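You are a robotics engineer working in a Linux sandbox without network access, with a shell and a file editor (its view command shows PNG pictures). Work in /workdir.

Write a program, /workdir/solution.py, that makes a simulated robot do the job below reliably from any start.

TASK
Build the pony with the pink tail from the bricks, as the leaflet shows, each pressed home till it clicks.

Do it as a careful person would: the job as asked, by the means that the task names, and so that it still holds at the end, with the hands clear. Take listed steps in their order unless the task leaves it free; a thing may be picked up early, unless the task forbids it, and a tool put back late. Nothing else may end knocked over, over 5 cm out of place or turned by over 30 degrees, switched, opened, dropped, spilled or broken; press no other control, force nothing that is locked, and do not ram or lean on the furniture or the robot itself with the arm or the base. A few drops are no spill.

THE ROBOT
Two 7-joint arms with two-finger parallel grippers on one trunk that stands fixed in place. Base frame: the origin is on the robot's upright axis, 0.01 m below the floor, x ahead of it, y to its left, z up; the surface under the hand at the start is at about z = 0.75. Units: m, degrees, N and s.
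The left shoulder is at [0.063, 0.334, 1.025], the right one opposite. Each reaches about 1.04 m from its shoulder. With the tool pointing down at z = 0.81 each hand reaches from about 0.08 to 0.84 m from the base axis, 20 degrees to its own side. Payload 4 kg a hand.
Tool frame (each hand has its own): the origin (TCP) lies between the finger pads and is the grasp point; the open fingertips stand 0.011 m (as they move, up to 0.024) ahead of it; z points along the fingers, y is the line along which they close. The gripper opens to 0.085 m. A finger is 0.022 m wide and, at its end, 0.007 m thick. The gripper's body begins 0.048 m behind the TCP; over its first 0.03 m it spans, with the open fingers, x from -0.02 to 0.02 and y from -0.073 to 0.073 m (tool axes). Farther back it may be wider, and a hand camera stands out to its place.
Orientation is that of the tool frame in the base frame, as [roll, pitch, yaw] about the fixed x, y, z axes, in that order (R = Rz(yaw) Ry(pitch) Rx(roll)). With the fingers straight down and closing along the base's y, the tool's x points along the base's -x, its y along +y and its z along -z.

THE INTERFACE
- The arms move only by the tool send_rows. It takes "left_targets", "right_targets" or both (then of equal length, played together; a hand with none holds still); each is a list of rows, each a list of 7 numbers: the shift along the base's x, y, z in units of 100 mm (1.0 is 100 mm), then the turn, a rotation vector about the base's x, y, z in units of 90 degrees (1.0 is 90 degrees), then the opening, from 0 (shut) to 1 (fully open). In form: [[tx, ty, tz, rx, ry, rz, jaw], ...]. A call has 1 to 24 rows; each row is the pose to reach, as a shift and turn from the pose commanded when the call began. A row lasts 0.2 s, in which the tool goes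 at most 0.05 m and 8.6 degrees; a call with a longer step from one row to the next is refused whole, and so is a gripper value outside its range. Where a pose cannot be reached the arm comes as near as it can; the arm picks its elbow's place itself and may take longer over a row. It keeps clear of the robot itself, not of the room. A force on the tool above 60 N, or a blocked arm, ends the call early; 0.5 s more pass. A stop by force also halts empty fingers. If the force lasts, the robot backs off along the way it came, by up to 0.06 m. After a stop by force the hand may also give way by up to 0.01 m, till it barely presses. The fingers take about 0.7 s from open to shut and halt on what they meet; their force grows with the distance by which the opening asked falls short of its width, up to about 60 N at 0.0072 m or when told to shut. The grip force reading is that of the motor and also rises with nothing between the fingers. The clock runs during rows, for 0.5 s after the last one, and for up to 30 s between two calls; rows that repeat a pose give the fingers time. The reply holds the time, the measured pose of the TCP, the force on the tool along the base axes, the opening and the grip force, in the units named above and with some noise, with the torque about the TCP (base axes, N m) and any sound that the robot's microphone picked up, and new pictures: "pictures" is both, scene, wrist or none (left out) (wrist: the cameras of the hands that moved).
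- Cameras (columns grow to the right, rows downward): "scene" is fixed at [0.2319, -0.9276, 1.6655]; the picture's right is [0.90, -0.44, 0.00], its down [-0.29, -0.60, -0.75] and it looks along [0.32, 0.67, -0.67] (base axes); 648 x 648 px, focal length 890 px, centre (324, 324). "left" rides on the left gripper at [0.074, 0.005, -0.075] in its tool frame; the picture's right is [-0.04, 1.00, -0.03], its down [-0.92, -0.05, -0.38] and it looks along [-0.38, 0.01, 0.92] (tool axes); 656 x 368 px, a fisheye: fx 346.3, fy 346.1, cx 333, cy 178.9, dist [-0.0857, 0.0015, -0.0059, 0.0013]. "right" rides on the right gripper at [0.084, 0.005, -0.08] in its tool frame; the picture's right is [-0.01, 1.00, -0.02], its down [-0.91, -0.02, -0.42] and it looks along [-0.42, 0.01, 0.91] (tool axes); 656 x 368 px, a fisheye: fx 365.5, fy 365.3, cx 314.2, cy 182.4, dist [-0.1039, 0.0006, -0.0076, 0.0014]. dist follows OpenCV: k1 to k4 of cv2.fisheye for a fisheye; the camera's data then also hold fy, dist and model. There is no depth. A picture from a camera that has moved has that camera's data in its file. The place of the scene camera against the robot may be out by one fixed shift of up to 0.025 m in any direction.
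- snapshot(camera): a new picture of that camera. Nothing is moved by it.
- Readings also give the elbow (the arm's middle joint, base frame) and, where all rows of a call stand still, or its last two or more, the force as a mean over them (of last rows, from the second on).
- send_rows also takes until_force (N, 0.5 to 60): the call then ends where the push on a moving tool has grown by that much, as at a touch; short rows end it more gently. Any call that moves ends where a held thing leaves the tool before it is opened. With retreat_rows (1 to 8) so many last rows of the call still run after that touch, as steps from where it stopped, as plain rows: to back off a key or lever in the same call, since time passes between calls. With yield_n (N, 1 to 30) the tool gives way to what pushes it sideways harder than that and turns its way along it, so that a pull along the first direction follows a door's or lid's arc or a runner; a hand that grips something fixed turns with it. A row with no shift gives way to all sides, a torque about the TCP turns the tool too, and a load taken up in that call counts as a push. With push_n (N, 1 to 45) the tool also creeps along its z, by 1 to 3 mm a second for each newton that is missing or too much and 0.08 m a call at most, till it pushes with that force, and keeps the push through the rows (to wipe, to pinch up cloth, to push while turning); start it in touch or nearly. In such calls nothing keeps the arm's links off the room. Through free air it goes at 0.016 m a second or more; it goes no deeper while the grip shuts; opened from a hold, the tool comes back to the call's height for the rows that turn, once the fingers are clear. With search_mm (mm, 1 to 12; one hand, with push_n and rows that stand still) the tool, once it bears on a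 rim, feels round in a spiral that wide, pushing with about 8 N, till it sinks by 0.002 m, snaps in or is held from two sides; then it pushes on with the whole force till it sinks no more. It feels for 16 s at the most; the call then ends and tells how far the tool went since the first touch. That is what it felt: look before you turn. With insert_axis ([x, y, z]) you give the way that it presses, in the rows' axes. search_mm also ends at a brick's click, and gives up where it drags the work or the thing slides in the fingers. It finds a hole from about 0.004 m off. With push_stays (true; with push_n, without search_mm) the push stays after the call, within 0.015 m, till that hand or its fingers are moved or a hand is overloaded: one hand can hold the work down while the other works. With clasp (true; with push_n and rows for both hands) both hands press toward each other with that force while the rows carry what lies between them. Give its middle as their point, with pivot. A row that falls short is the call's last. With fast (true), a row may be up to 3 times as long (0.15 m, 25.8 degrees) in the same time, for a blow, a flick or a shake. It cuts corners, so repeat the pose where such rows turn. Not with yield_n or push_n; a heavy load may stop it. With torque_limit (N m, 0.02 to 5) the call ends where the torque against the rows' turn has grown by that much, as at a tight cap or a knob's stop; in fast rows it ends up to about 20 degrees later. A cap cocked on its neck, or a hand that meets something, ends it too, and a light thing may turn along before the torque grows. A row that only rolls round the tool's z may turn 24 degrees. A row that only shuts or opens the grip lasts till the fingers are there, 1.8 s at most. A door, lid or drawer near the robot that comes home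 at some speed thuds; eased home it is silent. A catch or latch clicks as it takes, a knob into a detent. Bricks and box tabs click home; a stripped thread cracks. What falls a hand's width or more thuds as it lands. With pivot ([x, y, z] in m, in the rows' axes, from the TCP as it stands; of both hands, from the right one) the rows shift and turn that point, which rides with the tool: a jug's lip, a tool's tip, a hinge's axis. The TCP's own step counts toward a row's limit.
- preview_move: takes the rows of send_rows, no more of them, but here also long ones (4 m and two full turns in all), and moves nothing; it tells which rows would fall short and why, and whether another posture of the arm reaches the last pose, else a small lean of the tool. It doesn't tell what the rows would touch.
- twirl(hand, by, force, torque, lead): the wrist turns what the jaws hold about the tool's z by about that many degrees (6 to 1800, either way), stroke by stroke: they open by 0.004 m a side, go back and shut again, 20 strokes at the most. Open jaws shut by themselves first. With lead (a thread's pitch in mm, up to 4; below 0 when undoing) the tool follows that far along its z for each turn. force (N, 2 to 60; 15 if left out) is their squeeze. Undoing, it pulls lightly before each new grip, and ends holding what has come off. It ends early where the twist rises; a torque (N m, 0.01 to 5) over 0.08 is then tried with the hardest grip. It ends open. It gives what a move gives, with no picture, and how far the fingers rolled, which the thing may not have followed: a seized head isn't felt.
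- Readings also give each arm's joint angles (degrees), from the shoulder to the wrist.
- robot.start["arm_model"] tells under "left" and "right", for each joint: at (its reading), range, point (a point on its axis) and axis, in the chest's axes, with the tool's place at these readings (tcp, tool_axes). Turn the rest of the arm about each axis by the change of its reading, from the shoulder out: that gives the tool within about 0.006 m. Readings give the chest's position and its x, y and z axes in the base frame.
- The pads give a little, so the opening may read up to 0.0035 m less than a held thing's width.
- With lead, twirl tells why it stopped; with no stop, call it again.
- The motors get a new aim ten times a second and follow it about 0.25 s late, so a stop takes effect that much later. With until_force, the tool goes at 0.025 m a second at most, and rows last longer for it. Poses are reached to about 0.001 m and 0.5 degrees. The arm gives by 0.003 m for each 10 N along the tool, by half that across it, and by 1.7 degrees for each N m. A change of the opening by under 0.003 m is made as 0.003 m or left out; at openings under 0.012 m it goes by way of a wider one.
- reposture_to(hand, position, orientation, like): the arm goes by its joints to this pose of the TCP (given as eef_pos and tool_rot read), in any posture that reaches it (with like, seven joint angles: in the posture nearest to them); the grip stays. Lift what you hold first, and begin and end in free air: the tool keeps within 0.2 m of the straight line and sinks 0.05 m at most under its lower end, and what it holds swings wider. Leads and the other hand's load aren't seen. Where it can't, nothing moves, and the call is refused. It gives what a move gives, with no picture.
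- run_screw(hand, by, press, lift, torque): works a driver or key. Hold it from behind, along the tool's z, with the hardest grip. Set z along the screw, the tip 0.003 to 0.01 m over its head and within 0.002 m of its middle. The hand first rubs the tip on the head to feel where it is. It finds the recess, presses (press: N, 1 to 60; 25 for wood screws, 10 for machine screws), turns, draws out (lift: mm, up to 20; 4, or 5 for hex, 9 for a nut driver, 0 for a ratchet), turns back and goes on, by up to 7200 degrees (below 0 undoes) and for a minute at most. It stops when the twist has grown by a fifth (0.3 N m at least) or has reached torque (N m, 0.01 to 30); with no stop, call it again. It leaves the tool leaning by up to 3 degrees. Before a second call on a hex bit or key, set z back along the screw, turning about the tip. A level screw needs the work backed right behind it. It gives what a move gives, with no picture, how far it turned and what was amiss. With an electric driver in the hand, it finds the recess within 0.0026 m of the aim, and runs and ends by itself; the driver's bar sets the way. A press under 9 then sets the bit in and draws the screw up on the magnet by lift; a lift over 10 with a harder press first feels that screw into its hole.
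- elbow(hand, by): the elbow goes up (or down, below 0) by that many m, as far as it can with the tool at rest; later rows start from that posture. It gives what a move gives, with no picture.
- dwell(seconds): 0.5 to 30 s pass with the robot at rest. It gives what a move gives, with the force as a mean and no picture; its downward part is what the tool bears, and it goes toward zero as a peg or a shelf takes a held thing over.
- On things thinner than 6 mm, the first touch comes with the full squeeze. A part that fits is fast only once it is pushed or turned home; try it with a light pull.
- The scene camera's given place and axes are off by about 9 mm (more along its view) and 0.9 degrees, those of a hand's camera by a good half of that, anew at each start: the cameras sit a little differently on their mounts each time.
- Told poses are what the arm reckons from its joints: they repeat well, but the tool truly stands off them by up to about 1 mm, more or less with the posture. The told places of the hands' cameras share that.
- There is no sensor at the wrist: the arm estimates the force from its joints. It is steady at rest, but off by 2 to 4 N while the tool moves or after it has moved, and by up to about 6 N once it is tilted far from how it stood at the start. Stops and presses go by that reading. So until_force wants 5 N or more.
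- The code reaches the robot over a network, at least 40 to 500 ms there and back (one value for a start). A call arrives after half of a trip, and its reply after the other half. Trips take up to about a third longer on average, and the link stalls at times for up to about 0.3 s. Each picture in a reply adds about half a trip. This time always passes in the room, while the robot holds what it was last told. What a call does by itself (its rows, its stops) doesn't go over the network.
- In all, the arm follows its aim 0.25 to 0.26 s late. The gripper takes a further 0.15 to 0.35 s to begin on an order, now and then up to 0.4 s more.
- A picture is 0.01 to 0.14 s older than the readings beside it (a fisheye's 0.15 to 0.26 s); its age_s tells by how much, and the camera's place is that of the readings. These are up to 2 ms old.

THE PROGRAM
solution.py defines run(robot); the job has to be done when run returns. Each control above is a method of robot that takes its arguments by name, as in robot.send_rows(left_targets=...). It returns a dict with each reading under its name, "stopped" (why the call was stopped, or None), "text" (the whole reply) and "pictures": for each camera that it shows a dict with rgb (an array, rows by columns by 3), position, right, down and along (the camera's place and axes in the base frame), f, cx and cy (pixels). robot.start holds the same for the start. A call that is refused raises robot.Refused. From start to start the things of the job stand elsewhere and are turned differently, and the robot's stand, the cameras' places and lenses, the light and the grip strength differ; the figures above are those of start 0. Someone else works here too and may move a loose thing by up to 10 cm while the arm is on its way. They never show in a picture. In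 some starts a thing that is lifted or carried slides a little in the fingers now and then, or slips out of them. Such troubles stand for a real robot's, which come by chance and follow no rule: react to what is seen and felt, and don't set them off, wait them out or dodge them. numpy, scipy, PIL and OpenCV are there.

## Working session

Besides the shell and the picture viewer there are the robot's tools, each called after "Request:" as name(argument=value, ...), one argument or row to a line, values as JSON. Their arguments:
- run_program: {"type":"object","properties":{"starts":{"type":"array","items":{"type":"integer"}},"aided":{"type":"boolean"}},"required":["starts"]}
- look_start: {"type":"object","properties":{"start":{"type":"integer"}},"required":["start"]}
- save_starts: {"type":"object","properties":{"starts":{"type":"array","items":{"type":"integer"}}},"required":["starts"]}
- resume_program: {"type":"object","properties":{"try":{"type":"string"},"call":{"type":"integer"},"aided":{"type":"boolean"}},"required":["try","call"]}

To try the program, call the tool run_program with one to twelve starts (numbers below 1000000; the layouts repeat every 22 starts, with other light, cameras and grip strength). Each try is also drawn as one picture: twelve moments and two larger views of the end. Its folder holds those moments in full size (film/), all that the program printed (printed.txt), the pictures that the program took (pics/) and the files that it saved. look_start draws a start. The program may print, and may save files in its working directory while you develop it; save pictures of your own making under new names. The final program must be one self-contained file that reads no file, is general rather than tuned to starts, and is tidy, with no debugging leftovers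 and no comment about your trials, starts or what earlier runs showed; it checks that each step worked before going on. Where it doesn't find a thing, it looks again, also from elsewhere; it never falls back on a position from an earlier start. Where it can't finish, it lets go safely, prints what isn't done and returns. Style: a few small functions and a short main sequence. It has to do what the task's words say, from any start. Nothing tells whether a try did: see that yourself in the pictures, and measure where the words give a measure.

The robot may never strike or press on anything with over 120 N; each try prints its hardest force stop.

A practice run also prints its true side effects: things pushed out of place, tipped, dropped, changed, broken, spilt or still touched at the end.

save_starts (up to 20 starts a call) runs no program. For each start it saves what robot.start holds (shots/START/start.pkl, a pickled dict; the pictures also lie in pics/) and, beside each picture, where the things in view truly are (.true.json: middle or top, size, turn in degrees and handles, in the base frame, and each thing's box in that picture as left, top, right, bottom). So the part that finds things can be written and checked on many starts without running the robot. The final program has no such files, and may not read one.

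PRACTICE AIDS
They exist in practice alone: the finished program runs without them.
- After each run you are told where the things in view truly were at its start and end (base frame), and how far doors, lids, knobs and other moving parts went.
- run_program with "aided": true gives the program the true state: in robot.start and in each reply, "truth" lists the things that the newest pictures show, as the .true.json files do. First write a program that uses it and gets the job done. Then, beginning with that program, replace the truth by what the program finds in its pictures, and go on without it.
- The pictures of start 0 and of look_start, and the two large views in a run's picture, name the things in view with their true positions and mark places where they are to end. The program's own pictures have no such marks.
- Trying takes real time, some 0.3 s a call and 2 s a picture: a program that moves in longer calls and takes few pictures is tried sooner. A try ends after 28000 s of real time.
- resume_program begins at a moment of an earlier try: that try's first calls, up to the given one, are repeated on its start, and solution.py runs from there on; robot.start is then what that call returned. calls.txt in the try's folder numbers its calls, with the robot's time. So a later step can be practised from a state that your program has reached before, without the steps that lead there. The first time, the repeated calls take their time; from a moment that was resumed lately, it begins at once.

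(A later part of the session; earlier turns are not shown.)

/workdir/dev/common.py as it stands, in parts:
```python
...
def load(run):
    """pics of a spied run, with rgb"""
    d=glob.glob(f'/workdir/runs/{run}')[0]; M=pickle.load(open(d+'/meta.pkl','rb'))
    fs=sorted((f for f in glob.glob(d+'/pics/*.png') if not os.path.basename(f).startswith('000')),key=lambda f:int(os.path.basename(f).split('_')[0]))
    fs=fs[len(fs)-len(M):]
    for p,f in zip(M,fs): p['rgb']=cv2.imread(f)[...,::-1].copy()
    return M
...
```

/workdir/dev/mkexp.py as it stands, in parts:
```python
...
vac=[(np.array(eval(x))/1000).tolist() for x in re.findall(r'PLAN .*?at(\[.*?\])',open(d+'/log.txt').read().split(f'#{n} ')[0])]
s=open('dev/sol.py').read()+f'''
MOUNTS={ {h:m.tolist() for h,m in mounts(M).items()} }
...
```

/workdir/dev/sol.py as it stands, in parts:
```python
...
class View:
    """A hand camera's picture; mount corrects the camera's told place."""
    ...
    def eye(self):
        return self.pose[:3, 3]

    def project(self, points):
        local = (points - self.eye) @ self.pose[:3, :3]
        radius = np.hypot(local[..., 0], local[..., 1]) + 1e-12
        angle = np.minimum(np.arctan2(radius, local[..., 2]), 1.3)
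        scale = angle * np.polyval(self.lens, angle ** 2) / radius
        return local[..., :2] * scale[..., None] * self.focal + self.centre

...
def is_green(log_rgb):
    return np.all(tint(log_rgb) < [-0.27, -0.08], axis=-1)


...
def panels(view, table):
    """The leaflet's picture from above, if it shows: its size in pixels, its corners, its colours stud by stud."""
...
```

Request:
run_program(
  starts=[110,111,112,113,114,115,116,117,118,119,120,121],
)

```text
start 110: the program ran to its end; ended at 982 s after 434 calls; force stops 0; side effects: none; picture: runs/030_start110/film.png
truly, at the start (base frame, m): green base plate middle [0.673, -0.129, 0.755], turned -108.0 degrees; purple two-by-two brick middle [0.603, 0.186, 0.762], turned 122.0 degrees; purple two-by-two brick middle [0.729, 0.243, 0.762], turned 70.0 degrees; pink round brick middle [0.536, -0.188, 0.762], turned 96.0 degrees; white two-by-two brick middle [0.687, -0.253, 0.762], turned -85.0 degrees; white two-by-two brick middle [0.523, 0.147, 0.762], turned -86.0 degrees; pink round brick middle [0.71, 0.042, 0.762], turned 78.0 degrees; white two-by-six brick middle [0.661, 0.125, 0.762], turned 79.0 degrees; pink two-by-two sloped brick middle [0.607, -0.391, 0.762], turned -87.0 degrees; white two-by-two sloped brick middle [0.531, -0.288, 0.762], turned -75.0 degrees; teal two-by-two building plate middle [0.714, 0.099, 0.755], turned 55.0 degrees; white two-by-two brick middle [0.513, -0.387, 0.762], turned 64.0 degrees; yellow two-by-two building tile middle [0.658, 0.029, 0.753], turned -78.0 degrees; white two-by-two brick middle [0.835, 0.226, 0.762], turned 91.0 degrees; white two-by-three brick middle [0.534, 0.088, 0.762], turned 175.0 degrees; pink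 two-by-two sloped brick middle [0.669, 0.227, 0.762], turned -98.0 degrees
truly, at the end (base frame, m): green base plate middle [0.67, -0.13, 0.755], turned -108.0 degrees; purple two-by-two brick middle [0.675, -0.114, 0.768], turned 162.0 degrees; purple two-by-two brick middle [0.656, -0.175, 0.768], turned 72.0 degrees; pink round brick middle [0.685, -0.084, 0.768], turned 162.0 degrees; white two-by-two brick middle [0.656, -0.175, 0.826], turned -108.0 degrees; white two-by-two brick middle [0.656, -0.175, 0.787], turned -108.0 degrees; pink round brick middle [0.685, -0.084, 0.787], turned 162.0 degrees; white two-by-six brick middle [0.665, -0.145, 0.806], turned 72.0 degrees; pink two-by-two sloped brick middle [0.685, -0.084, 0.806], turned 72.0 degrees; white two-by-two sloped brick middle [0.675, -0.114, 0.826], turned 72.0 degrees; teal two-by-two building plate middle [0.665, -0.145, 0.819], turned 72.0 degrees; white two-by-two brick middle [0.675, -0.114, 0.787], turned 162.0 degrees; yellow two-by-two building tile middle [0.665, -0.145, 0.824], turned 72.0 degrees; white two-by-two brick middle [0.656, -0.175, 0.845], turned 72.0 degrees; white two-by-three brick middle [0.653, -0.183, 0.864], turned 72.0 degrees; pink two-by-two sloped brick middle [0.656, -0.175, 0.883], turned 72.0 degrees
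The pony is built: every piece has clicked home.

start 111: the program ran to its end; ended at 1140 s after 459 calls; force stops 0; side effects: none; picture: runs/030_start111/film.png
truly, at the start (base frame, m): green base plate middle [0.684, 0.017, 0.736], turned -95.0 degrees; purple two-by-two brick middle [0.505, 0.315, 0.743], turned 96.0 degrees; purple two-by-two brick middle [0.859, -0.251, 0.743], turned 115.0 degrees; pink round brick middle [0.538, -0.156, 0.743], turned 99.0 degrees; white two-by-two brick middle [0.656, -0.129, 0.743], turned -39.0 degrees; white two-by-two brick middle [0.811, -0.084, 0.743], turned -89.0 degrees; pink round brick middle [0.562, -0.083, 0.743], turned 127.0 degrees; white two-by-six brick middle [0.629, 0.175, 0.743], turned 80.0 degrees; pink two-by-two sloped brick middle [0.543, 0.189, 0.743], turned -81.0 degrees; white two-by-two sloped brick middle [0.768, 0.226, 0.743], turned -82.0 degrees; teal two-by-two building plate middle [0.649, 0.284, 0.736], turned 109.0 degrees; white two-by-two brick middle [0.697, 0.163, 0.743], turned 81.0 degrees; yellow two-by-two building tile middle [0.753, 0.14, 0.734], turned -85.0 degrees; white two-by-two brick middle [0.586, -0.199, 0.743], turned 58.0 degrees; white two-by-three brick middle [0.789, -0.293, 0.743], turned -84.0 degrees; pink two-by-two sloped brick middle [0.82, -0.148, 0.743], turned -107.0 degrees
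truly, at the end (base frame, m): green base plate middle [0.682, 0.015, 0.736], turned -94.0 degrees; purple two-by-two brick middle [0.678, -0.033, 0.749], turned 86.0 degrees; purple two-by-two brick middle [0.683, 0.031, 0.749], turned 176.0 degrees; pink round brick middle [0.686, 0.063, 0.768], turned 175.0 degrees; white two-by-two brick middle [0.683, 0.031, 0.768], turned -4.0 degrees; white two-by-two brick middle [0.678, -0.033, 0.807], turned -4.0 degrees; pink round brick middle [0.686, 0.063, 0.749], turned 176.0 degrees; white two-by-six brick middle [0.681, -0.001, 0.788], turned 86.0 degrees; pink two-by-two sloped brick middle [0.686, 0.063, 0.788], turned 85.0 degrees; white two-by-two sloped brick middle [0.683, 0.031, 0.807], turned 85.0 degrees; teal two-by-two building plate middle [0.681, -0.001, 0.8], turned 86.0 degrees; white two-by-two brick middle [0.678, -0.033, 0.826], turned 85.0 degrees; yellow two-by-two building tile middle [0.681, -0.001, 0.805], turned -94.0 degrees; white two-by-two brick middle [0.678, -0.033, 0.768], turned 86.0 degrees; white two-by-three brick middle [0.678, -0.041, 0.845], turned -94.0 degrees; pink two-by-two sloped brick middle [0.678, -0.033, 0.864], turned 86.0 degrees
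The pony is built: every piece has clicked home.

start 112: the program ran to its end; ended at 969 s after 473 calls; force stops 0; side effects: none; picture: runs/030_start112/film.png
truly, at the start (base frame, m): green base plate middle [0.663, -0.081, 0.751], turned -89.0 degrees; purple two-by-two brick middle [0.595, -0.367, 0.757], turned 86.0 degrees; purple two-by-two brick middle [0.684, 0.196, 0.757], turned 94.0 degrees; pink round brick middle [0.749, -0.342, 0.757], turned 82.0 degrees; white two-by-two brick middle [0.529, 0.124, 0.757], turned -79.0 degrees; white two-by-two brick middle [0.542, -0.129, 0.757], turned -101.0 degrees; pink round brick middle [0.665, -0.26, 0.757], turned 84.0 degrees; white two-by-six brick middle [0.575, 0.012, 0.757], turned 65.0 degrees; pink two-by-two sloped brick middle [0.632, 0.131, 0.757], turned -91.0 degrees; white two-by-two sloped brick middle [0.7, -0.219, 0.757], turned -77.0 degrees; teal two-by-two building plate middle [0.784, 0.162, 0.751], turned 101.0 degrees; white two-by-two brick middle [0.712, 0.081, 0.757], turned 38.0 degrees; yellow two-by-two building tile middle [0.688, 0.259, 0.749], turned -78.0 degrees; white two-by-two brick middle [0.622, -0.417, 0.757], turned 88.0 degrees; white two-by-three brick middle [0.577, -0.288, 0.757], turned -101.0 degrees; pink two-by-two sloped brick middle [0.764, 0.112, 0.757], turned -86.0 degrees
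truly, at the end (base frame, m): green base plate middle [0.662, -0.077, 0.751], turned -89.0 degrees; purple two-by-two brick middle [0.664, -0.125, 0.764], turned -179.0 degrees; purple two-by-two brick middle [0.662, -0.061, 0.764], turned 1.0 degrees; pink round brick middle [0.661, -0.029, 0.764], turned 91.0 degrees; white two-by-two brick middle [0.662, -0.061, 0.783], turned 1.0 degrees; white two-by-two brick middle [0.663, -0.125, 0.783], turned -89.0 degrees; pink round brick middle [0.661, -0.029, 0.783], turned 92.0 degrees; white two-by-six brick middle [0.663, -0.093, 0.802], turned 91.0 degrees; pink two-by-two sloped brick middle [0.661, -0.029, 0.802], turned 92.0 degrees; white two-by-two sloped brick middle [0.662, -0.061, 0.822], turned 91.0 degrees; teal two-by-two building plate middle [0.663, -0.093, 0.815], turned 91.0 degrees; white two-by-two brick middle [0.663, -0.125, 0.841], turned 1.0 degrees; yellow two-by-two building tile middle [0.663, -0.093, 0.819], turned -179.0 degrees; white two-by-two brick middle [0.663, -0.125, 0.821], turned -179.0 degrees; white two-by-three brick middle [0.664, -0.133, 0.86], turned -88.0 degrees; pink two-by-two sloped brick middle [0.663, -0.125, 0.879], turned 91.0 degrees
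The pony is built: every piece has clicked home.

start 113: the program ran to its end; ended at 1352 s after 638 calls; force stops 0; side effects: none; picture: runs/030_start113/film.png
truly, at the start (base frame, m): green base plate middle [0.686, -0.086, 0.736], turned -86.0 degrees; purple two-by-two brick middle [0.529, -0.095, 0.743], turned 71.0 degrees; purple two-by-two brick middle [0.755, 0.229, 0.743], turned 88.0 degrees; pink round brick middle [0.54, -0.014, 0.743], turned 89.0 degrees; white two-by-two brick middle [0.522, -0.4, 0.743], turned -43.0 degrees; white two-by-two brick middle [0.681, -0.231, 0.743], turned -98.0 degrees; pink round brick middle [0.737, -0.291, 0.743], turned 123.0 degrees; white two-by-six brick middle [0.672, 0.092, 0.743], turned 71.0 degrees; pink two-by-two sloped brick middle [0.535, -0.268, 0.743], turned -40.0 degrees; white two-by-two sloped brick middle [0.8, -0.032, 0.743], turned -91.0 degrees; teal two-by-two building plate middle [0.763, 0.148, 0.736], turned 133.0 degrees; white two-by-two brick middle [0.84, 0.147, 0.743], turned 101.0 degrees; yellow two-by-two building tile middle [0.709, 0.183, 0.734], turned -129.0 degrees; white two-by-two brick middle [0.583, -0.171, 0.743], turned 75.0 degrees; white two-by-three brick middle [0.755, -0.205, 0.743], turned -175.0 degrees; pink two-by-two sloped brick middle [0.771, -0.38, 0.743], turned -123.0 degrees
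truly, at the end (base frame, m): green base plate middle [0.673, -0.134, 0.736], turned -88.0 degrees; purple two-by-two brick middle [0.673, -0.118, 0.749], turned 2.0 degrees; purple two-by-two brick middle [0.674, -0.182, 0.749], turned 92.0 degrees; pink round brick middle [0.672, -0.087, 0.749], turned 2.0 degrees; white two-by-two brick middle [0.675, -0.183, 0.807], turned 92.0 degrees; white two-by-two brick middle [0.675, -0.182, 0.768], turned -88.0 degrees; pink round brick middle [0.672, -0.087, 0.768], turned -178.0 degrees; white two-by-six brick middle [0.674, -0.151, 0.788], turned 92.0 degrees; pink two-by-two sloped brick middle [0.672, -0.087, 0.788], turned 92.0 degrees; white two-by-two sloped brick middle [0.673, -0.119, 0.807], turned 92.0 degrees; teal two-by-two building plate middle [0.674, -0.151, 0.8], turned -179.0 degrees; white two-by-two brick middle [0.675, -0.183, 0.826], turned 92.0 degrees; yellow two-by-two building tile middle [0.674, -0.15, 0.805], turned 92.0 degrees; white two-by-two brick middle [0.673, -0.119, 0.768], turned -178.0 degrees; white two-by-three brick middle [0.675, -0.191, 0.845], turned 92.0 degrees; pink two-by-two sloped brick middle [0.675, -0.183, 0.864], turned 92.0 degrees
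Trying again: the red 1x1 round brick isn't on its studs.
Trying again: the base plate is no longer where it was.
The pony is built: every piece has clicked home.

start 114: the program ran to its end; ended at 1083 s after 521 calls; force stops 0; side effects: none; picture: runs/030_start114/film.png
truly, at the start (base frame, m): green base plate middle [0.719, 0.037, 0.743], turned -85.0 degrees; purple two-by-two brick middle [0.549, 0.284, 0.75], turned 97.0 degrees; purple two-by-two brick middle [0.845, -0.238, 0.75], turned 71.0 degrees; pink round brick middle [0.786, 0.25, 0.75], turned 92.0 degrees; white two-by-two brick middle [0.742, -0.285, 0.75], turned -87.0 degrees; white two-by-two brick middle [0.677, -0.104, 0.75], turned -71.0 degrees; pink round brick middle [0.559, -0.23, 0.75], turned 76.0 degrees; white two-by-six brick middle [0.556, 0.062, 0.75], turned 72.0 degrees; pink two-by-two sloped brick middle [0.714, -0.191, 0.75], turned -82.0 degrees; white two-by-two sloped brick middle [0.633, 0.251, 0.75], turned -62.0 degrees; teal two-by-two building plate middle [0.631, 0.098, 0.743], turned 109.0 degrees; white two-by-two brick middle [0.784, 0.334, 0.75], turned 124.0 degrees; yellow two-by-two building tile middle [0.674, 0.289, 0.741], turned -86.0 degrees; white two-by-two brick middle [0.629, -0.32, 0.75], turned 104.0 degrees; white two-by-three brick middle [0.827, 0.123, 0.75], turned -79.0 degrees; pink two-by-two sloped brick middle [0.615, -0.06, 0.75], turned -60.0 degrees
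truly, at the end (base frame, m): green base plate middle [0.715, 0.038, 0.743], turned -84.0 degrees; purple two-by-two brick middle [0.713, 0.054, 0.756], turned 6.0 degrees; purple two-by-two brick middle [0.72, -0.01, 0.756], turned 96.0 degrees; pink round brick middle [0.71, 0.086, 0.775], turned 6.0 degrees; white two-by-two brick middle [0.72, -0.01, 0.775], turned -84.0 degrees; white two-by-two brick middle [0.72, -0.01, 0.814], turned -84.0 degrees; pink round brick middle [0.71, 0.086, 0.756], turned 96.0 degrees; white two-by-six brick middle [0.717, 0.022, 0.795], turned 96.0 degrees; pink two-by-two sloped brick middle [0.721, -0.01, 0.872], turned 96.0 degrees; white two-by-two sloped brick middle [0.713, 0.054, 0.814], turned 96.0 degrees; teal two-by-two building plate middle [0.717, 0.022, 0.808], turned 6.0 degrees; white two-by-two brick middle [0.713, 0.054, 0.776], turned 6.0 degrees; yellow two-by-two building tile middle [0.717, 0.022, 0.812], turned -174.0 degrees; white two-by-two brick middle [0.72, -0.01, 0.833], turned -174.0 degrees; white two-by-three brick middle [0.721, -0.018, 0.852], turned -84.0 degrees; pink two-by-two sloped brick middle [0.71, 0.086, 0.795], turned 96.0 degrees
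Trying again: the fingers missed the pink slope.
The pony is built: every piece has clicked home.

start 115: the program ran to its end; ended at 1093 s after 619 calls; force stops 0; side effects: none; picture: runs/030_start115/film.png
truly, at the start (base frame, m): green base plate middle [0.682, -0.032, 0.741], turned -97.0 degrees; purple two-by-two brick middle [0.689, -0.324, 0.747], turned 87.0 degrees; purple two-by-two brick middle [0.602, -0.254, 0.747], turned 89.0 degrees; pink round brick middle [0.749, -0.246, 0.747], turned 70.0 degrees; white two-by-two brick middle [0.552, -0.183, 0.747], turned -81.0 degrees; white two-by-two brick middle [0.829, 0.259, 0.747], turned -127.0 degrees; pink round brick middle [0.534, 0.139, 0.747], turned 95.0 degrees; white two-by-six brick middle [0.645, 0.148, 0.747], turned 83.0 degrees; pink two-by-two sloped brick middle [0.728, 0.135, 0.747], turned -93.0 degrees; white two-by-two sloped brick middle [0.752, -0.296, 0.747], turned -97.0 degrees; teal two-by-two building plate middle [0.733, 0.221, 0.741], turned 96.0 degrees; white two-by-two brick middle [0.813, 0.158, 0.747], turned 97.0 degrees; yellow two-by-two building tile middle [0.555, 0.19, 0.739], turned -73.0 degrees; white two-by-two brick middle [0.683, -0.248, 0.747], turned 104.0 degrees; white two-by-three brick middle [0.566, -0.104, 0.747], turned 88.0 degrees; pink two-by-two sloped brick middle [0.548, 0.284, 0.747], turned -80.0 degrees
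truly, at the end (base frame, m): green base plate middle [0.676, -0.032, 0.741], turned -97.0 degrees; purple two-by-two brick middle [0.67, -0.08, 0.754], turned 83.0 degrees; purple two-by-two brick middle [0.678, -0.016, 0.754], turned 173.0 degrees; pink round brick middle [0.682, 0.015, 0.773], turned 83.0 degrees; white two-by-two brick middle [0.678, -0.016, 0.773], turned -7.0 degrees; white two-by-two brick middle [0.67, -0.08, 0.83], turned -97.0 degrees; pink round brick middle [0.682, 0.015, 0.754], turned -7.0 degrees; white two-by-six brick middle [0.674, -0.048, 0.792], turned 83.0 degrees; pink two-by-two sloped brick middle [0.671, -0.08, 0.869], turned 83.0 degrees; white two-by-two sloped brick middle [0.678, -0.017, 0.811], turned 83.0 degrees; white two-by-two brick middle [0.67, -0.08, 0.773], turned 83.0 degrees; yellow two-by-two building tile middle [0.674, -0.048, 0.809], turned -97.0 degrees; white two-by-two brick middle [0.67, -0.08, 0.811], turned -97.0 degrees; white two-by-three brick middle [0.669, -0.088, 0.85], turned 83.0 degrees; pink two-by-two sloped brick middle [0.682, 0.015, 0.792], turned 83.0 degrees; blue round brick middle [0.662, -0.087, 0.888], turned 61.0 degrees
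The pony is built: every piece has clicked home.

start 116: the program ran to its end; ended at 1024 s after 508 calls; force stops 0; side effects: none; picture: runs/030_start116/film.png
truly, at the start (base frame, m): green base plate middle [0.708, -0.112, 0.743], turned -62.0 degrees; purple two-by-two brick middle [0.653, -0.246, 0.749], turned 78.0 degrees; purple two-by-two brick middle [0.677, 0.03, 0.749], turned 77.0 degrees; pink round brick middle [0.613, -0.311, 0.749], turned 76.0 degrees; white two-by-two brick middle [0.738, -0.403, 0.749], turned -85.0 degrees; white two-by-two brick middle [0.895, 0.191, 0.749], turned -90.0 degrees; pink round brick middle [0.605, -0.19, 0.749], turned 105.0 degrees; white two-by-six brick middle [0.577, 0.036, 0.749], turned 115.0 degrees; pink two-by-two sloped brick middle [0.614, -0.378, 0.749], turned -81.0 degrees; white two-by-two sloped brick middle [0.764, 0.056, 0.749], turned -134.0 degrees; teal two-by-two building plate middle [0.666, 0.136, 0.743], turned 71.0 degrees; white two-by-two brick middle [0.697, -0.307, 0.749], turned 116.0 degrees; yellow two-by-two building tile middle [0.777, 0.181, 0.741], turned -122.0 degrees; white two-by-two brick middle [0.724, 0.235, 0.749], turned 88.0 degrees; white two-by-three brick middle [0.548, -0.172, 0.749], turned -111.0 degrees; pink two-by-two sloped brick middle [0.74, -0.273, 0.749], turned -97.0 degrees
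truly, at the end (base frame, m): green base plate middle [0.652, -0.146, 0.743], turned -87.0 degrees; purple two-by-two brick middle [0.654, -0.194, 0.756], turned 93.0 degrees; purple two-by-two brick middle [0.651, -0.13, 0.756], turned 3.0 degrees; pink round brick middle [0.649, -0.098, 0.756], turned 93.0 degrees; white two-by-two brick middle [0.654, -0.194, 0.833], turned -87.0 degrees; white two-by-two brick middle [0.654, -0.194, 0.813], turned -177.0 degrees; pink round brick middle [0.649, -0.098, 0.775], turned 93.0 degrees; white two-by-six brick middle [0.653, -0.162, 0.794], turned 93.0 degrees; pink two-by-two sloped brick middle [0.654, -0.193, 0.871], turned 93.0 degrees; white two-by-two sloped brick middle [0.651, -0.13, 0.813], turned 93.0 degrees; teal two-by-two building plate middle [0.653, -0.162, 0.807], turned -87.0 degrees; white two-by-two brick middle [0.654, -0.194, 0.775], turned 93.0 degrees; yellow two-by-two building tile middle [0.653, -0.162, 0.811], turned -177.0 degrees; white two-by-two brick middle [0.651, -0.13, 0.775], turned 3.0 degrees; white two-by-three brick middle [0.655, -0.202, 0.852], turned -87.0 degrees; pink two-by-two sloped brick middle [0.649, -0.098, 0.794], turned 93.0 degrees
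The pony is built: every piece has clicked home.

start 117: the program ran to its end; ended at 997 s after 527 calls; force stops 0; side effects: none; picture: runs/030_start117/film.png
truly, at the start (base frame, m): green base plate middle [0.674, -0.045, 0.745], turned -98.0 degrees; purple two-by-two brick middle [0.843, 0.193, 0.751], turned 40.0 degrees; purple two-by-two brick middle [0.538, -0.281, 0.751], turned 120.0 degrees; pink round brick middle [0.591, 0.207, 0.751], turned 82.0 degrees; white two-by-two brick middle [0.69, -0.306, 0.751], turned -58.0 degrees; white two-by-two brick middle [0.769, 0.153, 0.751], turned -62.0 degrees; pink round brick middle [0.711, 0.261, 0.751], turned 100.0 degrees; white two-by-six brick middle [0.656, 0.158, 0.751], turned 94.0 degrees; pink two-by-two sloped brick middle [0.559, 0.132, 0.751], turned -93.0 degrees; white two-by-two sloped brick middle [0.741, -0.253, 0.751], turned -96.0 degrees; teal two-by-two building plate middle [0.712, 0.137, 0.745], turned 75.0 degrees; white two-by-two brick middle [0.744, -0.379, 0.751], turned 70.0 degrees; yellow two-by-two building tile middle [0.717, 0.205, 0.743], turned -91.0 degrees; white two-by-two brick middle [0.599, -0.303, 0.751], turned 98.0 degrees; white two-by-three brick middle [0.586, -0.14, 0.751], turned -84.0 degrees; pink two-by-two sloped brick middle [0.777, -0.12, 0.751], turned -104.0 degrees
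truly, at the end (base frame, m): green base plate middle [0.672, -0.044, 0.745], turned -96.0 degrees; purple two-by-two brick middle [0.667, -0.092, 0.758], turned 84.0 degrees; purple two-by-two brick middle [0.674, -0.029, 0.758], turned 174.0 degrees; white two-by-two brick middle [0.667, -0.092, 0.777], turned -96.0 degrees; white two-by-two brick middle [0.667, -0.092, 0.834], turned -6.0 degrees; pink round brick middle [0.677, 0.003, 0.777], turned 84.0 degrees; white two-by-six brick middle [0.67, -0.06, 0.796], turned 84.0 degrees; pink two-by-two sloped brick middle [0.677, 0.003, 0.796], turned 84.0 degrees; white two-by-two sloped brick middle [0.674, -0.029, 0.815], turned 84.0 degrees; white two-by-two brick middle [0.667, -0.092, 0.815], turned 174.0 degrees; yellow two-by-two building tile middle [0.67, -0.06, 0.813], turned 174.0 degrees; white two-by-two brick middle [0.674, -0.029, 0.777], turned 174.0 degrees; white two-by-three brick middle [0.666, -0.1, 0.854], turned -96.0 degrees; pink two-by-two sloped brick middle [0.667, -0.092, 0.873], turned 84.0 degrees; red round brick middle [0.64, 0.031, 0.758], turned -134.0 degrees; blue round brick middle [0.674, -0.101, 0.892], turned 103.0 degrees
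Trying again: the fingers missed the pink round brick.
The pony is built: every piece has clicked home.

start 118: the program ran to its end; ended at 918 s after 460 calls; force stops 0; side effects: none; picture: runs/030_start118/film.png
truly, at the start (base frame, m): green base plate middle [0.639, -0.031, 0.748], turned -88.0 degrees; purple two-by-two brick middle [0.735, -0.159, 0.755], turned 82.0 degrees; purple two-by-two brick middle [0.774, 0.211, 0.755], turned 81.0 degrees; pink round brick middle [0.764, -0.221, 0.755], turned 90.0 degrees; white two-by-two brick middle [0.694, 0.107, 0.755], turned -80.0 degrees; white two-by-two brick middle [0.763, 0.316, 0.755], turned -90.0 degrees; pink round brick middle [0.829, -0.185, 0.755], turned 83.0 degrees; white two-by-six brick middle [0.604, 0.206, 0.755], turned 96.0 degrees; pink two-by-two sloped brick middle [0.849, -0.275, 0.755], turned -88.0 degrees; white two-by-two sloped brick middle [0.696, -0.353, 0.755], turned -57.0 degrees; teal two-by-two building plate middle [0.792, 0.135, 0.748], turned 75.0 degrees; white two-by-two brick middle [0.819, 0.043, 0.755], turned 82.0 degrees; yellow two-by-two building tile middle [0.514, 0.189, 0.746], turned -85.0 degrees; white two-by-two brick middle [0.604, -0.231, 0.755], turned 99.0 degrees; white two-by-three brick middle [0.541, -0.22, 0.755], turned -81.0 degrees; pink two-by-two sloped brick middle [0.691, 0.299, 0.755], turned -96.0 degrees
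truly, at the end (base frame, m): green base plate middle [0.634, -0.037, 0.748], turned -88.0 degrees; purple two-by-two brick middle [0.636, -0.085, 0.761], turned 92.0 degrees; purple two-by-two brick middle [0.634, -0.021, 0.761], turned 2.0 degrees; pink round brick middle [0.632, 0.011, 0.78], turned -178.0 degrees; white two-by-two brick middle [0.636, -0.085, 0.819], turned -178.0 degrees; white two-by-two brick middle [0.634, -0.021, 0.78], turned -178.0 degrees; pink round brick middle [0.632, 0.011, 0.761], turned 92.0 degrees; white two-by-six brick middle [0.635, -0.053, 0.799], turned 92.0 degrees; pink two-by-two sloped brick middle [0.636, -0.085, 0.876], turned 93.0 degrees; white two-by-two sloped brick middle [0.634, -0.021, 0.819], turned 92.0 degrees; teal two-by-two building plate middle [0.635, -0.053, 0.812], turned 2.0 degrees; white two-by-two brick middle [0.636, -0.085, 0.838], turned 92.0 degrees; yellow two-by-two building tile middle [0.635, -0.053, 0.816], turned -177.0 degrees; white two-by-two brick middle [0.636, -0.085, 0.78], turned 92.0 degrees; white two-by-three brick middle [0.636, -0.093, 0.857], turned -88.0 degrees; pink two-by-two sloped brick middle [0.632, 0.011, 0.799], turned 92.0 degrees
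The pony is built: every piece has clicked home.

start 119: the program ran to its end; ended at 1035 s after 505 calls; force stops 0; side effects: none; picture: runs/030_start119/film.png
truly, at the start (base frame, m): green base plate middle [0.667, -0.073, 0.75], turned -95.0 degrees; purple two-by-two brick middle [0.795, 0.212, 0.756], turned 133.0 degrees; purple two-by-two brick middle [0.534, 0.254, 0.756], turned 57.0 degrees; pink round brick middle [0.723, -0.29, 0.756], turned 93.0 degrees; white two-by-two brick middle [0.787, 0.117, 0.756], turned -99.0 degrees; white two-by-two brick middle [0.719, -0.239, 0.756], turned -89.0 degrees; pink round brick middle [0.641, -0.247, 0.756], turned 112.0 degrees; white two-by-six brick middle [0.624, 0.153, 0.756], turned 114.0 degrees; pink two-by-two sloped brick middle [0.758, 0.291, 0.756], turned -68.0 degrees; white two-by-two sloped brick middle [0.535, 0.11, 0.756], turned -105.0 degrees; teal two-by-two building plate middle [0.713, 0.212, 0.75], turned 119.0 degrees; white two-by-two brick middle [0.545, -0.264, 0.756], turned 92.0 degrees; yellow two-by-two building tile middle [0.656, 0.257, 0.748], turned -65.0 degrees; white two-by-two brick middle [0.602, 0.05, 0.756], turned 120.0 degrees; white two-by-three brick middle [0.548, -0.333, 0.756], turned -2.0 degrees; pink two-by-two sloped brick middle [0.771, -0.235, 0.756], turned -87.0 degrees
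truly, at the end (base frame, m): green base plate middle [0.66, -0.072, 0.75], turned -97.0 degrees; purple two-by-two brick middle [0.655, -0.119, 0.763], turned 173.0 degrees; purple two-by-two brick middle [0.662, -0.056, 0.763], turned -7.0 degrees; pink round brick middle [0.666, -0.024, 0.763], turned -7.0 degrees; white two-by-two brick middle [0.655, -0.119, 0.782], turned -97.0 degrees; white two-by-two brick middle [0.662, -0.056, 0.782], turned -7.0 degrees; white two-by-six brick middle [0.659, -0.088, 0.801], turned 83.0 degrees; pink two-by-two sloped brick middle [0.666, -0.024, 0.801], turned 83.0 degrees; white two-by-two sloped brick middle [0.662, -0.056, 0.821], turned 83.0 degrees; white two-by-two brick middle [0.655, -0.119, 0.84], turned 83.0 degrees; yellow two-by-two building tile middle [0.659, -0.088, 0.818], turned 173.0 degrees; white two-by-two brick middle [0.655, -0.119, 0.82], turned 173.0 degrees; white two-by-three brick middle [0.654, -0.127, 0.859], turned 83.0 degrees; pink two-by-two sloped brick middle [0.655, -0.119, 0.878], turned 83.0 degrees; blue round brick middle [0.646, -0.126, 0.897], turned 77.0 degrees; red round brick middle [0.662, -0.128, 0.897], turned -99.0 degrees
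The pony is built: every piece has clicked home.

start 120: the program ran to its end; ended at 1056 s after 553 calls; force stops 0; side effects: none; picture: runs/030_start120/film.png
truly, at the start (base frame, m): green base plate middle [0.687, 0.034, 0.753], turned -55.0 degrees; purple two-by-two brick middle [0.707, -0.248, 0.76], turned 113.0 degrees; purple two-by-two brick middle [0.603, 0.219, 0.76], turned 93.0 degrees; pink round brick middle [0.887, 0.333, 0.76], turned 100.0 degrees; white two-by-two brick middle [0.67, 0.395, 0.76], turned -107.0 degrees; white two-by-two brick middle [0.553, 0.348, 0.76], turned -111.0 degrees; pink round brick middle [0.602, -0.234, 0.76], turned 96.0 degrees; white two-by-six brick middle [0.755, 0.215, 0.76], turned 83.0 degrees; pink two-by-two sloped brick middle [0.77, -0.167, 0.76], turned -75.0 degrees; white two-by-two sloped brick middle [0.667, 0.17, 0.76], turned -39.0 degrees; teal two-by-two building plate middle [0.687, 0.241, 0.753], turned 137.0 degrees; white two-by-two brick middle [0.577, -0.031, 0.76], turned 111.0 degrees; yellow two-by-two building tile middle [0.745, 0.377, 0.751], turned -108.0 degrees; white two-by-two brick middle [0.63, 0.284, 0.76], turned 74.0 degrees; white two-by-three brick middle [0.67, -0.183, 0.76], turned 172.0 degrees; pink two-by-two sloped brick middle [0.588, -0.176, 0.76], turned -114.0 degrees
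truly, at the end (base frame, m): green base plate middle [0.628, -0.01, 0.753], turned -73.0 degrees; purple two-by-two brick middle [0.643, -0.055, 0.766], turned -163.0 degrees; purple two-by-two brick middle [0.624, 0.006, 0.766], turned 17.0 degrees; pink round brick middle [0.614, 0.036, 0.766], turned 17.0 degrees; white two-by-two brick middle [0.624, 0.006, 0.785], turned -163.0 degrees; white two-by-two brick middle [0.643, -0.055, 0.785], turned -163.0 degrees; pink round brick middle [0.614, 0.036, 0.785], turned 107.0 degrees; white two-by-six brick middle [0.633, -0.025, 0.805], turned 107.0 degrees; pink two-by-two sloped brick middle [0.643, -0.055, 0.881], turned 107.0 degrees; white two-by-two sloped brick middle [0.624, 0.006, 0.824], turned 107.0 degrees; teal two-by-two building plate middle [0.633, -0.025, 0.818], turned 107.0 degrees; white two-by-two brick middle [0.643, -0.055, 0.843], turned 107.0 degrees; yellow two-by-two building tile middle [0.633, -0.025, 0.822], turned -163.0 degrees; white two-by-two brick middle [0.643, -0.055, 0.824], turned 17.0 degrees; white two-by-three brick middle [0.645, -0.063, 0.862], turned 107.0 degrees; pink two-by-two sloped brick middle [0.614, 0.036, 0.805], turned 107.0 degrees
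The pony is built: every piece has clicked home.

start 121: the program ran to its end; ended at 1462 s after 676 calls; force stops 0; side effects: none; picture: runs/030_start121/film.png
truly, at the start (base frame, m): green base plate middle [0.689, 0.039, 0.75], turned -55.0 degrees; purple two-by-two brick middle [0.762, -0.324, 0.757], turned 85.0 degrees; purple two-by-two brick middle [0.575, 0.197, 0.757], turned 67.0 degrees; pink round brick middle [0.826, 0.255, 0.757], turned 88.0 degrees; white two-by-two brick middle [0.748, -0.255, 0.757], turned -95.0 degrees; white two-by-two brick middle [0.739, -0.159, 0.757], turned -77.0 degrees; pink round brick middle [0.573, -0.203, 0.757], turned 119.0 degrees; white two-by-six brick middle [0.634, 0.225, 0.757], turned 107.0 degrees; pink two-by-two sloped brick middle [0.697, -0.106, 0.757], turned -79.0 degrees; white two-by-two sloped brick middle [0.773, 0.204, 0.757], turned -59.0 degrees; teal two-by-two building plate middle [0.711, 0.297, 0.75], turned 113.0 degrees; white two-by-two brick middle [0.585, -0.136, 0.757], turned 114.0 degrees; yellow two-by-two building tile middle [0.632, 0.309, 0.748], turned -84.0 degrees; white two-by-two brick middle [0.839, 0.312, 0.757], turned 63.0 degrees; white two-by-three brick middle [0.872, 0.204, 0.757], turned -79.0 degrees; pink two-by-two sloped brick middle [0.804, -0.207, 0.757], turned -62.0 degrees
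truly, at the end (base frame, m): green base plate middle [0.658, 0.01, 0.75], turned -75.0 degrees; purple two-by-two brick middle [0.67, -0.036, 0.763], turned 105.0 degrees; purple two-by-two brick middle [0.654, 0.026, 0.763], turned -75.0 degrees; pink round brick middle [0.646, 0.057, 0.782], turned 15.0 degrees; white two-by-two brick middle [0.67, -0.036, 0.84], turned 15.0 degrees; white two-by-two brick middle [0.67, -0.036, 0.821], turned -75.0 degrees; pink round brick middle [0.646, 0.057, 0.763], turned 105.0 degrees; white two-by-six brick middle [0.662, -0.005, 0.801], turned 105.0 degrees; pink two-by-two sloped brick middle [0.67, -0.036, 0.878], turned 105.0 degrees; white two-by-two sloped brick middle [0.654, 0.026, 0.821], turned 105.0 degrees; teal two-by-two building plate middle [0.662, -0.005, 0.814], turned 15.0 degrees; white two-by-two brick middle [0.654, 0.026, 0.782], turned 105.0 degrees; yellow two-by-two building tile middle [0.662, -0.005, 0.819], turned -165.0 degrees; white two-by-two brick middle [0.67, -0.036, 0.782], turned 15.0 degrees; white two-by-three brick middle [0.672, -0.044, 0.859], turned -75.0 degrees; pink two-by-two sloped brick middle [0.646, 0.057, 0.801], turned 105.0 degrees
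Trying again: the pink slope slipped out of the fingers.
Trying again: the pink slope slipped out of the fingers.
Trying again: the white 2x2 brick slipped out of the fingers.
The pony is built: every piece has clicked home.
```

```bash
cd /workdir && ls runs/030_start113/film; ls runs/030_start113/pics | tail -3; python -c "
from PIL import Image; import glob
for f in sorted(glob.glob('runs/030_start113/film/*.png')): print(f, Image.open(f).size)
print(Image.open('runs/030_start113/film.png').size)"; tail -5 runs/030_start113/calls.txt
```

```text
00_0s.png
01_41s.png
02_97s.png
03_142s.png
04_229s.png
05_320s.png
06_495s.png
07_682s.png
08_842s.png
09_985s.png
10_1215s.png
11_1352s.png
685_left.png
688_left.json
688_left.png
runs/030_start113/film/00_0s.png (640, 400)
runs/030_start113/film/01_41s.png (640, 400)
runs/030_start113/film/02_97s.png (640, 400)
runs/030_start113/film/03_142s.png (640, 400)
runs/030_start113/film/04_229s.png (640, 400)
runs/030_start113/film/05_320s.png (640, 400)
runs/030_start113/film/06_495s.png (640, 400)
runs/030_start113/film/07_682s.png (640, 400)
runs/030_start113/film/08_842s.png (640, 400)
runs/030_start113/film/09_985s.png (640, 400)
runs/030_start113/film/10_1215s.png (640, 400)
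runs/030_start113/film/11_1352s.png (640, 400)
(1280, 1000)
634 1341.8 s send_rows
635 1344.5 s send_rows
636 1346.4 s send_rows
637 1350.8 s send_rows
638 1352.2 s reposture_to
```

View /workdir/runs/030_start113/film.png

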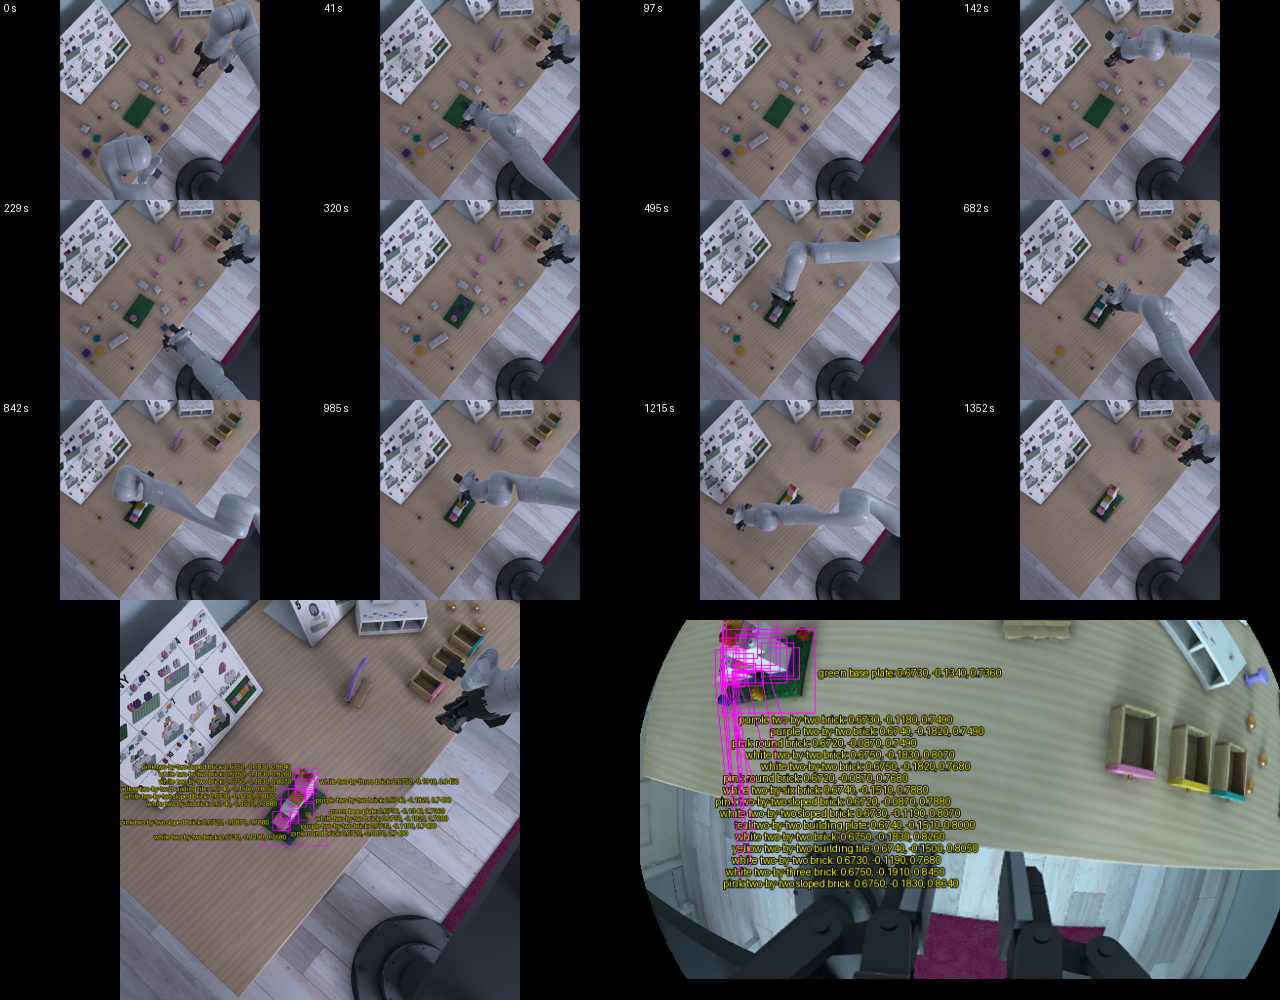

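```bash
cd /workdir && cat runs/030_start113/pics/688_left.json | head -40 | tr -d '\n ' ; echo; cat > dev/endcheck.py <<'EOF'
"""endcheck.py RUNGLOB [first last] -> m.png: leaflet panel | last close-ups | end frame"""
import sys, glob, json, importlib.util, numpy as np, cv2
from PIL import Image
spec=importlib.util.spec_from_file_location('S','dev/sol.py'); S=importlib.util.module_from_spec(spec); sys.modules['S']=S; spec.loader.exec_module(S)
runs=sorted(glob.glob('runs/'+sys.argv[1]))
if len(sys.argv)>2: runs=runs[int(sys.argv[2]):int(sys.argv[3])]
def view(f):
    d=json.load(open(f[:-4]+'.json')); d['rgb']=np.array(Image.open(f).convert('RGB')); return S.View(d,np.eye(4))
rows=[]
H=260
for r in runs:
    pics=sorted(glob.glob(r+'/pics/*.png'),key=lambda f:int(f.split('/')[-1].split('_')[0]))
    best=None
    for f in [p for p in pics[3:26] if 'right' in p]:
        v=view(f)
        for size,c,_ in S.panels(v,0.745):
            if best is None or size>best[0]: best=(size,v,c)
    _,v,c=best; px=v.project(c); m=px.mean(0); w=np.ptp(px,axis=0).max()*0.65
    a=cv2.resize(cv2.getRectSubPix(v.rgb,(int(2*w),int(2*w*0.8)),tuple(map(float,m))),(int(H/0.8),H),interpolation=cv2.INTER_CUBIC)
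    b=cv2.resize(view(pics[-2]).rgb,(int(H*656/368),H),interpolation=cv2.INTER_AREA)
    e=np.array(Image.open(sorted(glob.glob(r+'/film/*.png'))[-1]).convert('RGB'))
    g=S.is_green(np.log(e.astype(np.float32)+12)).astype(np.float32)
    s0=np.array(Image.open(sorted(glob.glob(r+'/film/*.png'))[0]).convert('RGB'))
    ch=cv2.GaussianBlur((np.abs(e.astype(float)-s0).sum(2)>60).astype(np.float32),(0,0),12)
    y,x=np.unravel_index(np.argmax(cv2.GaussianBlur(g,(0,0),18)*(ch+0.05)),g.shape)
    cc=cv2.resize(cv2.getRectSubPix(e,(100,100),(float(x),float(y-5))),(H,H),interpolation=cv2.INTER_CUBIC)
    row=np.hstack([a,b,cc]); row=(255*(row/255)**0.75).astype(np.uint8)
    cv2.putText(row,r.split('start')[-1],(4,20),0,0.7,(255,0,0),2); rows.append(row)
Image.fromarray(np.vstack(rows)).save('m.png')
EOF
python dev/endcheck.py '030_*' 0 6 && cp m.png m1.png && python dev/endcheck.py '030_*' 6 12
```

```text
{"position":[0.667,-0.1028,0.8768],"right":[-0.6336,-0.7721,0.0492],"down":[-0.7603,0.6331,0.1454],"along":[-0.1434,0.0548,-0.9882],"f":351.3,"cx":346.5,"cy":181.2,"fy":351.1,"dist":[-0.0997,0.0063,-0.0023,0.0009],"model":"fisheye","age_s":0.201}
```

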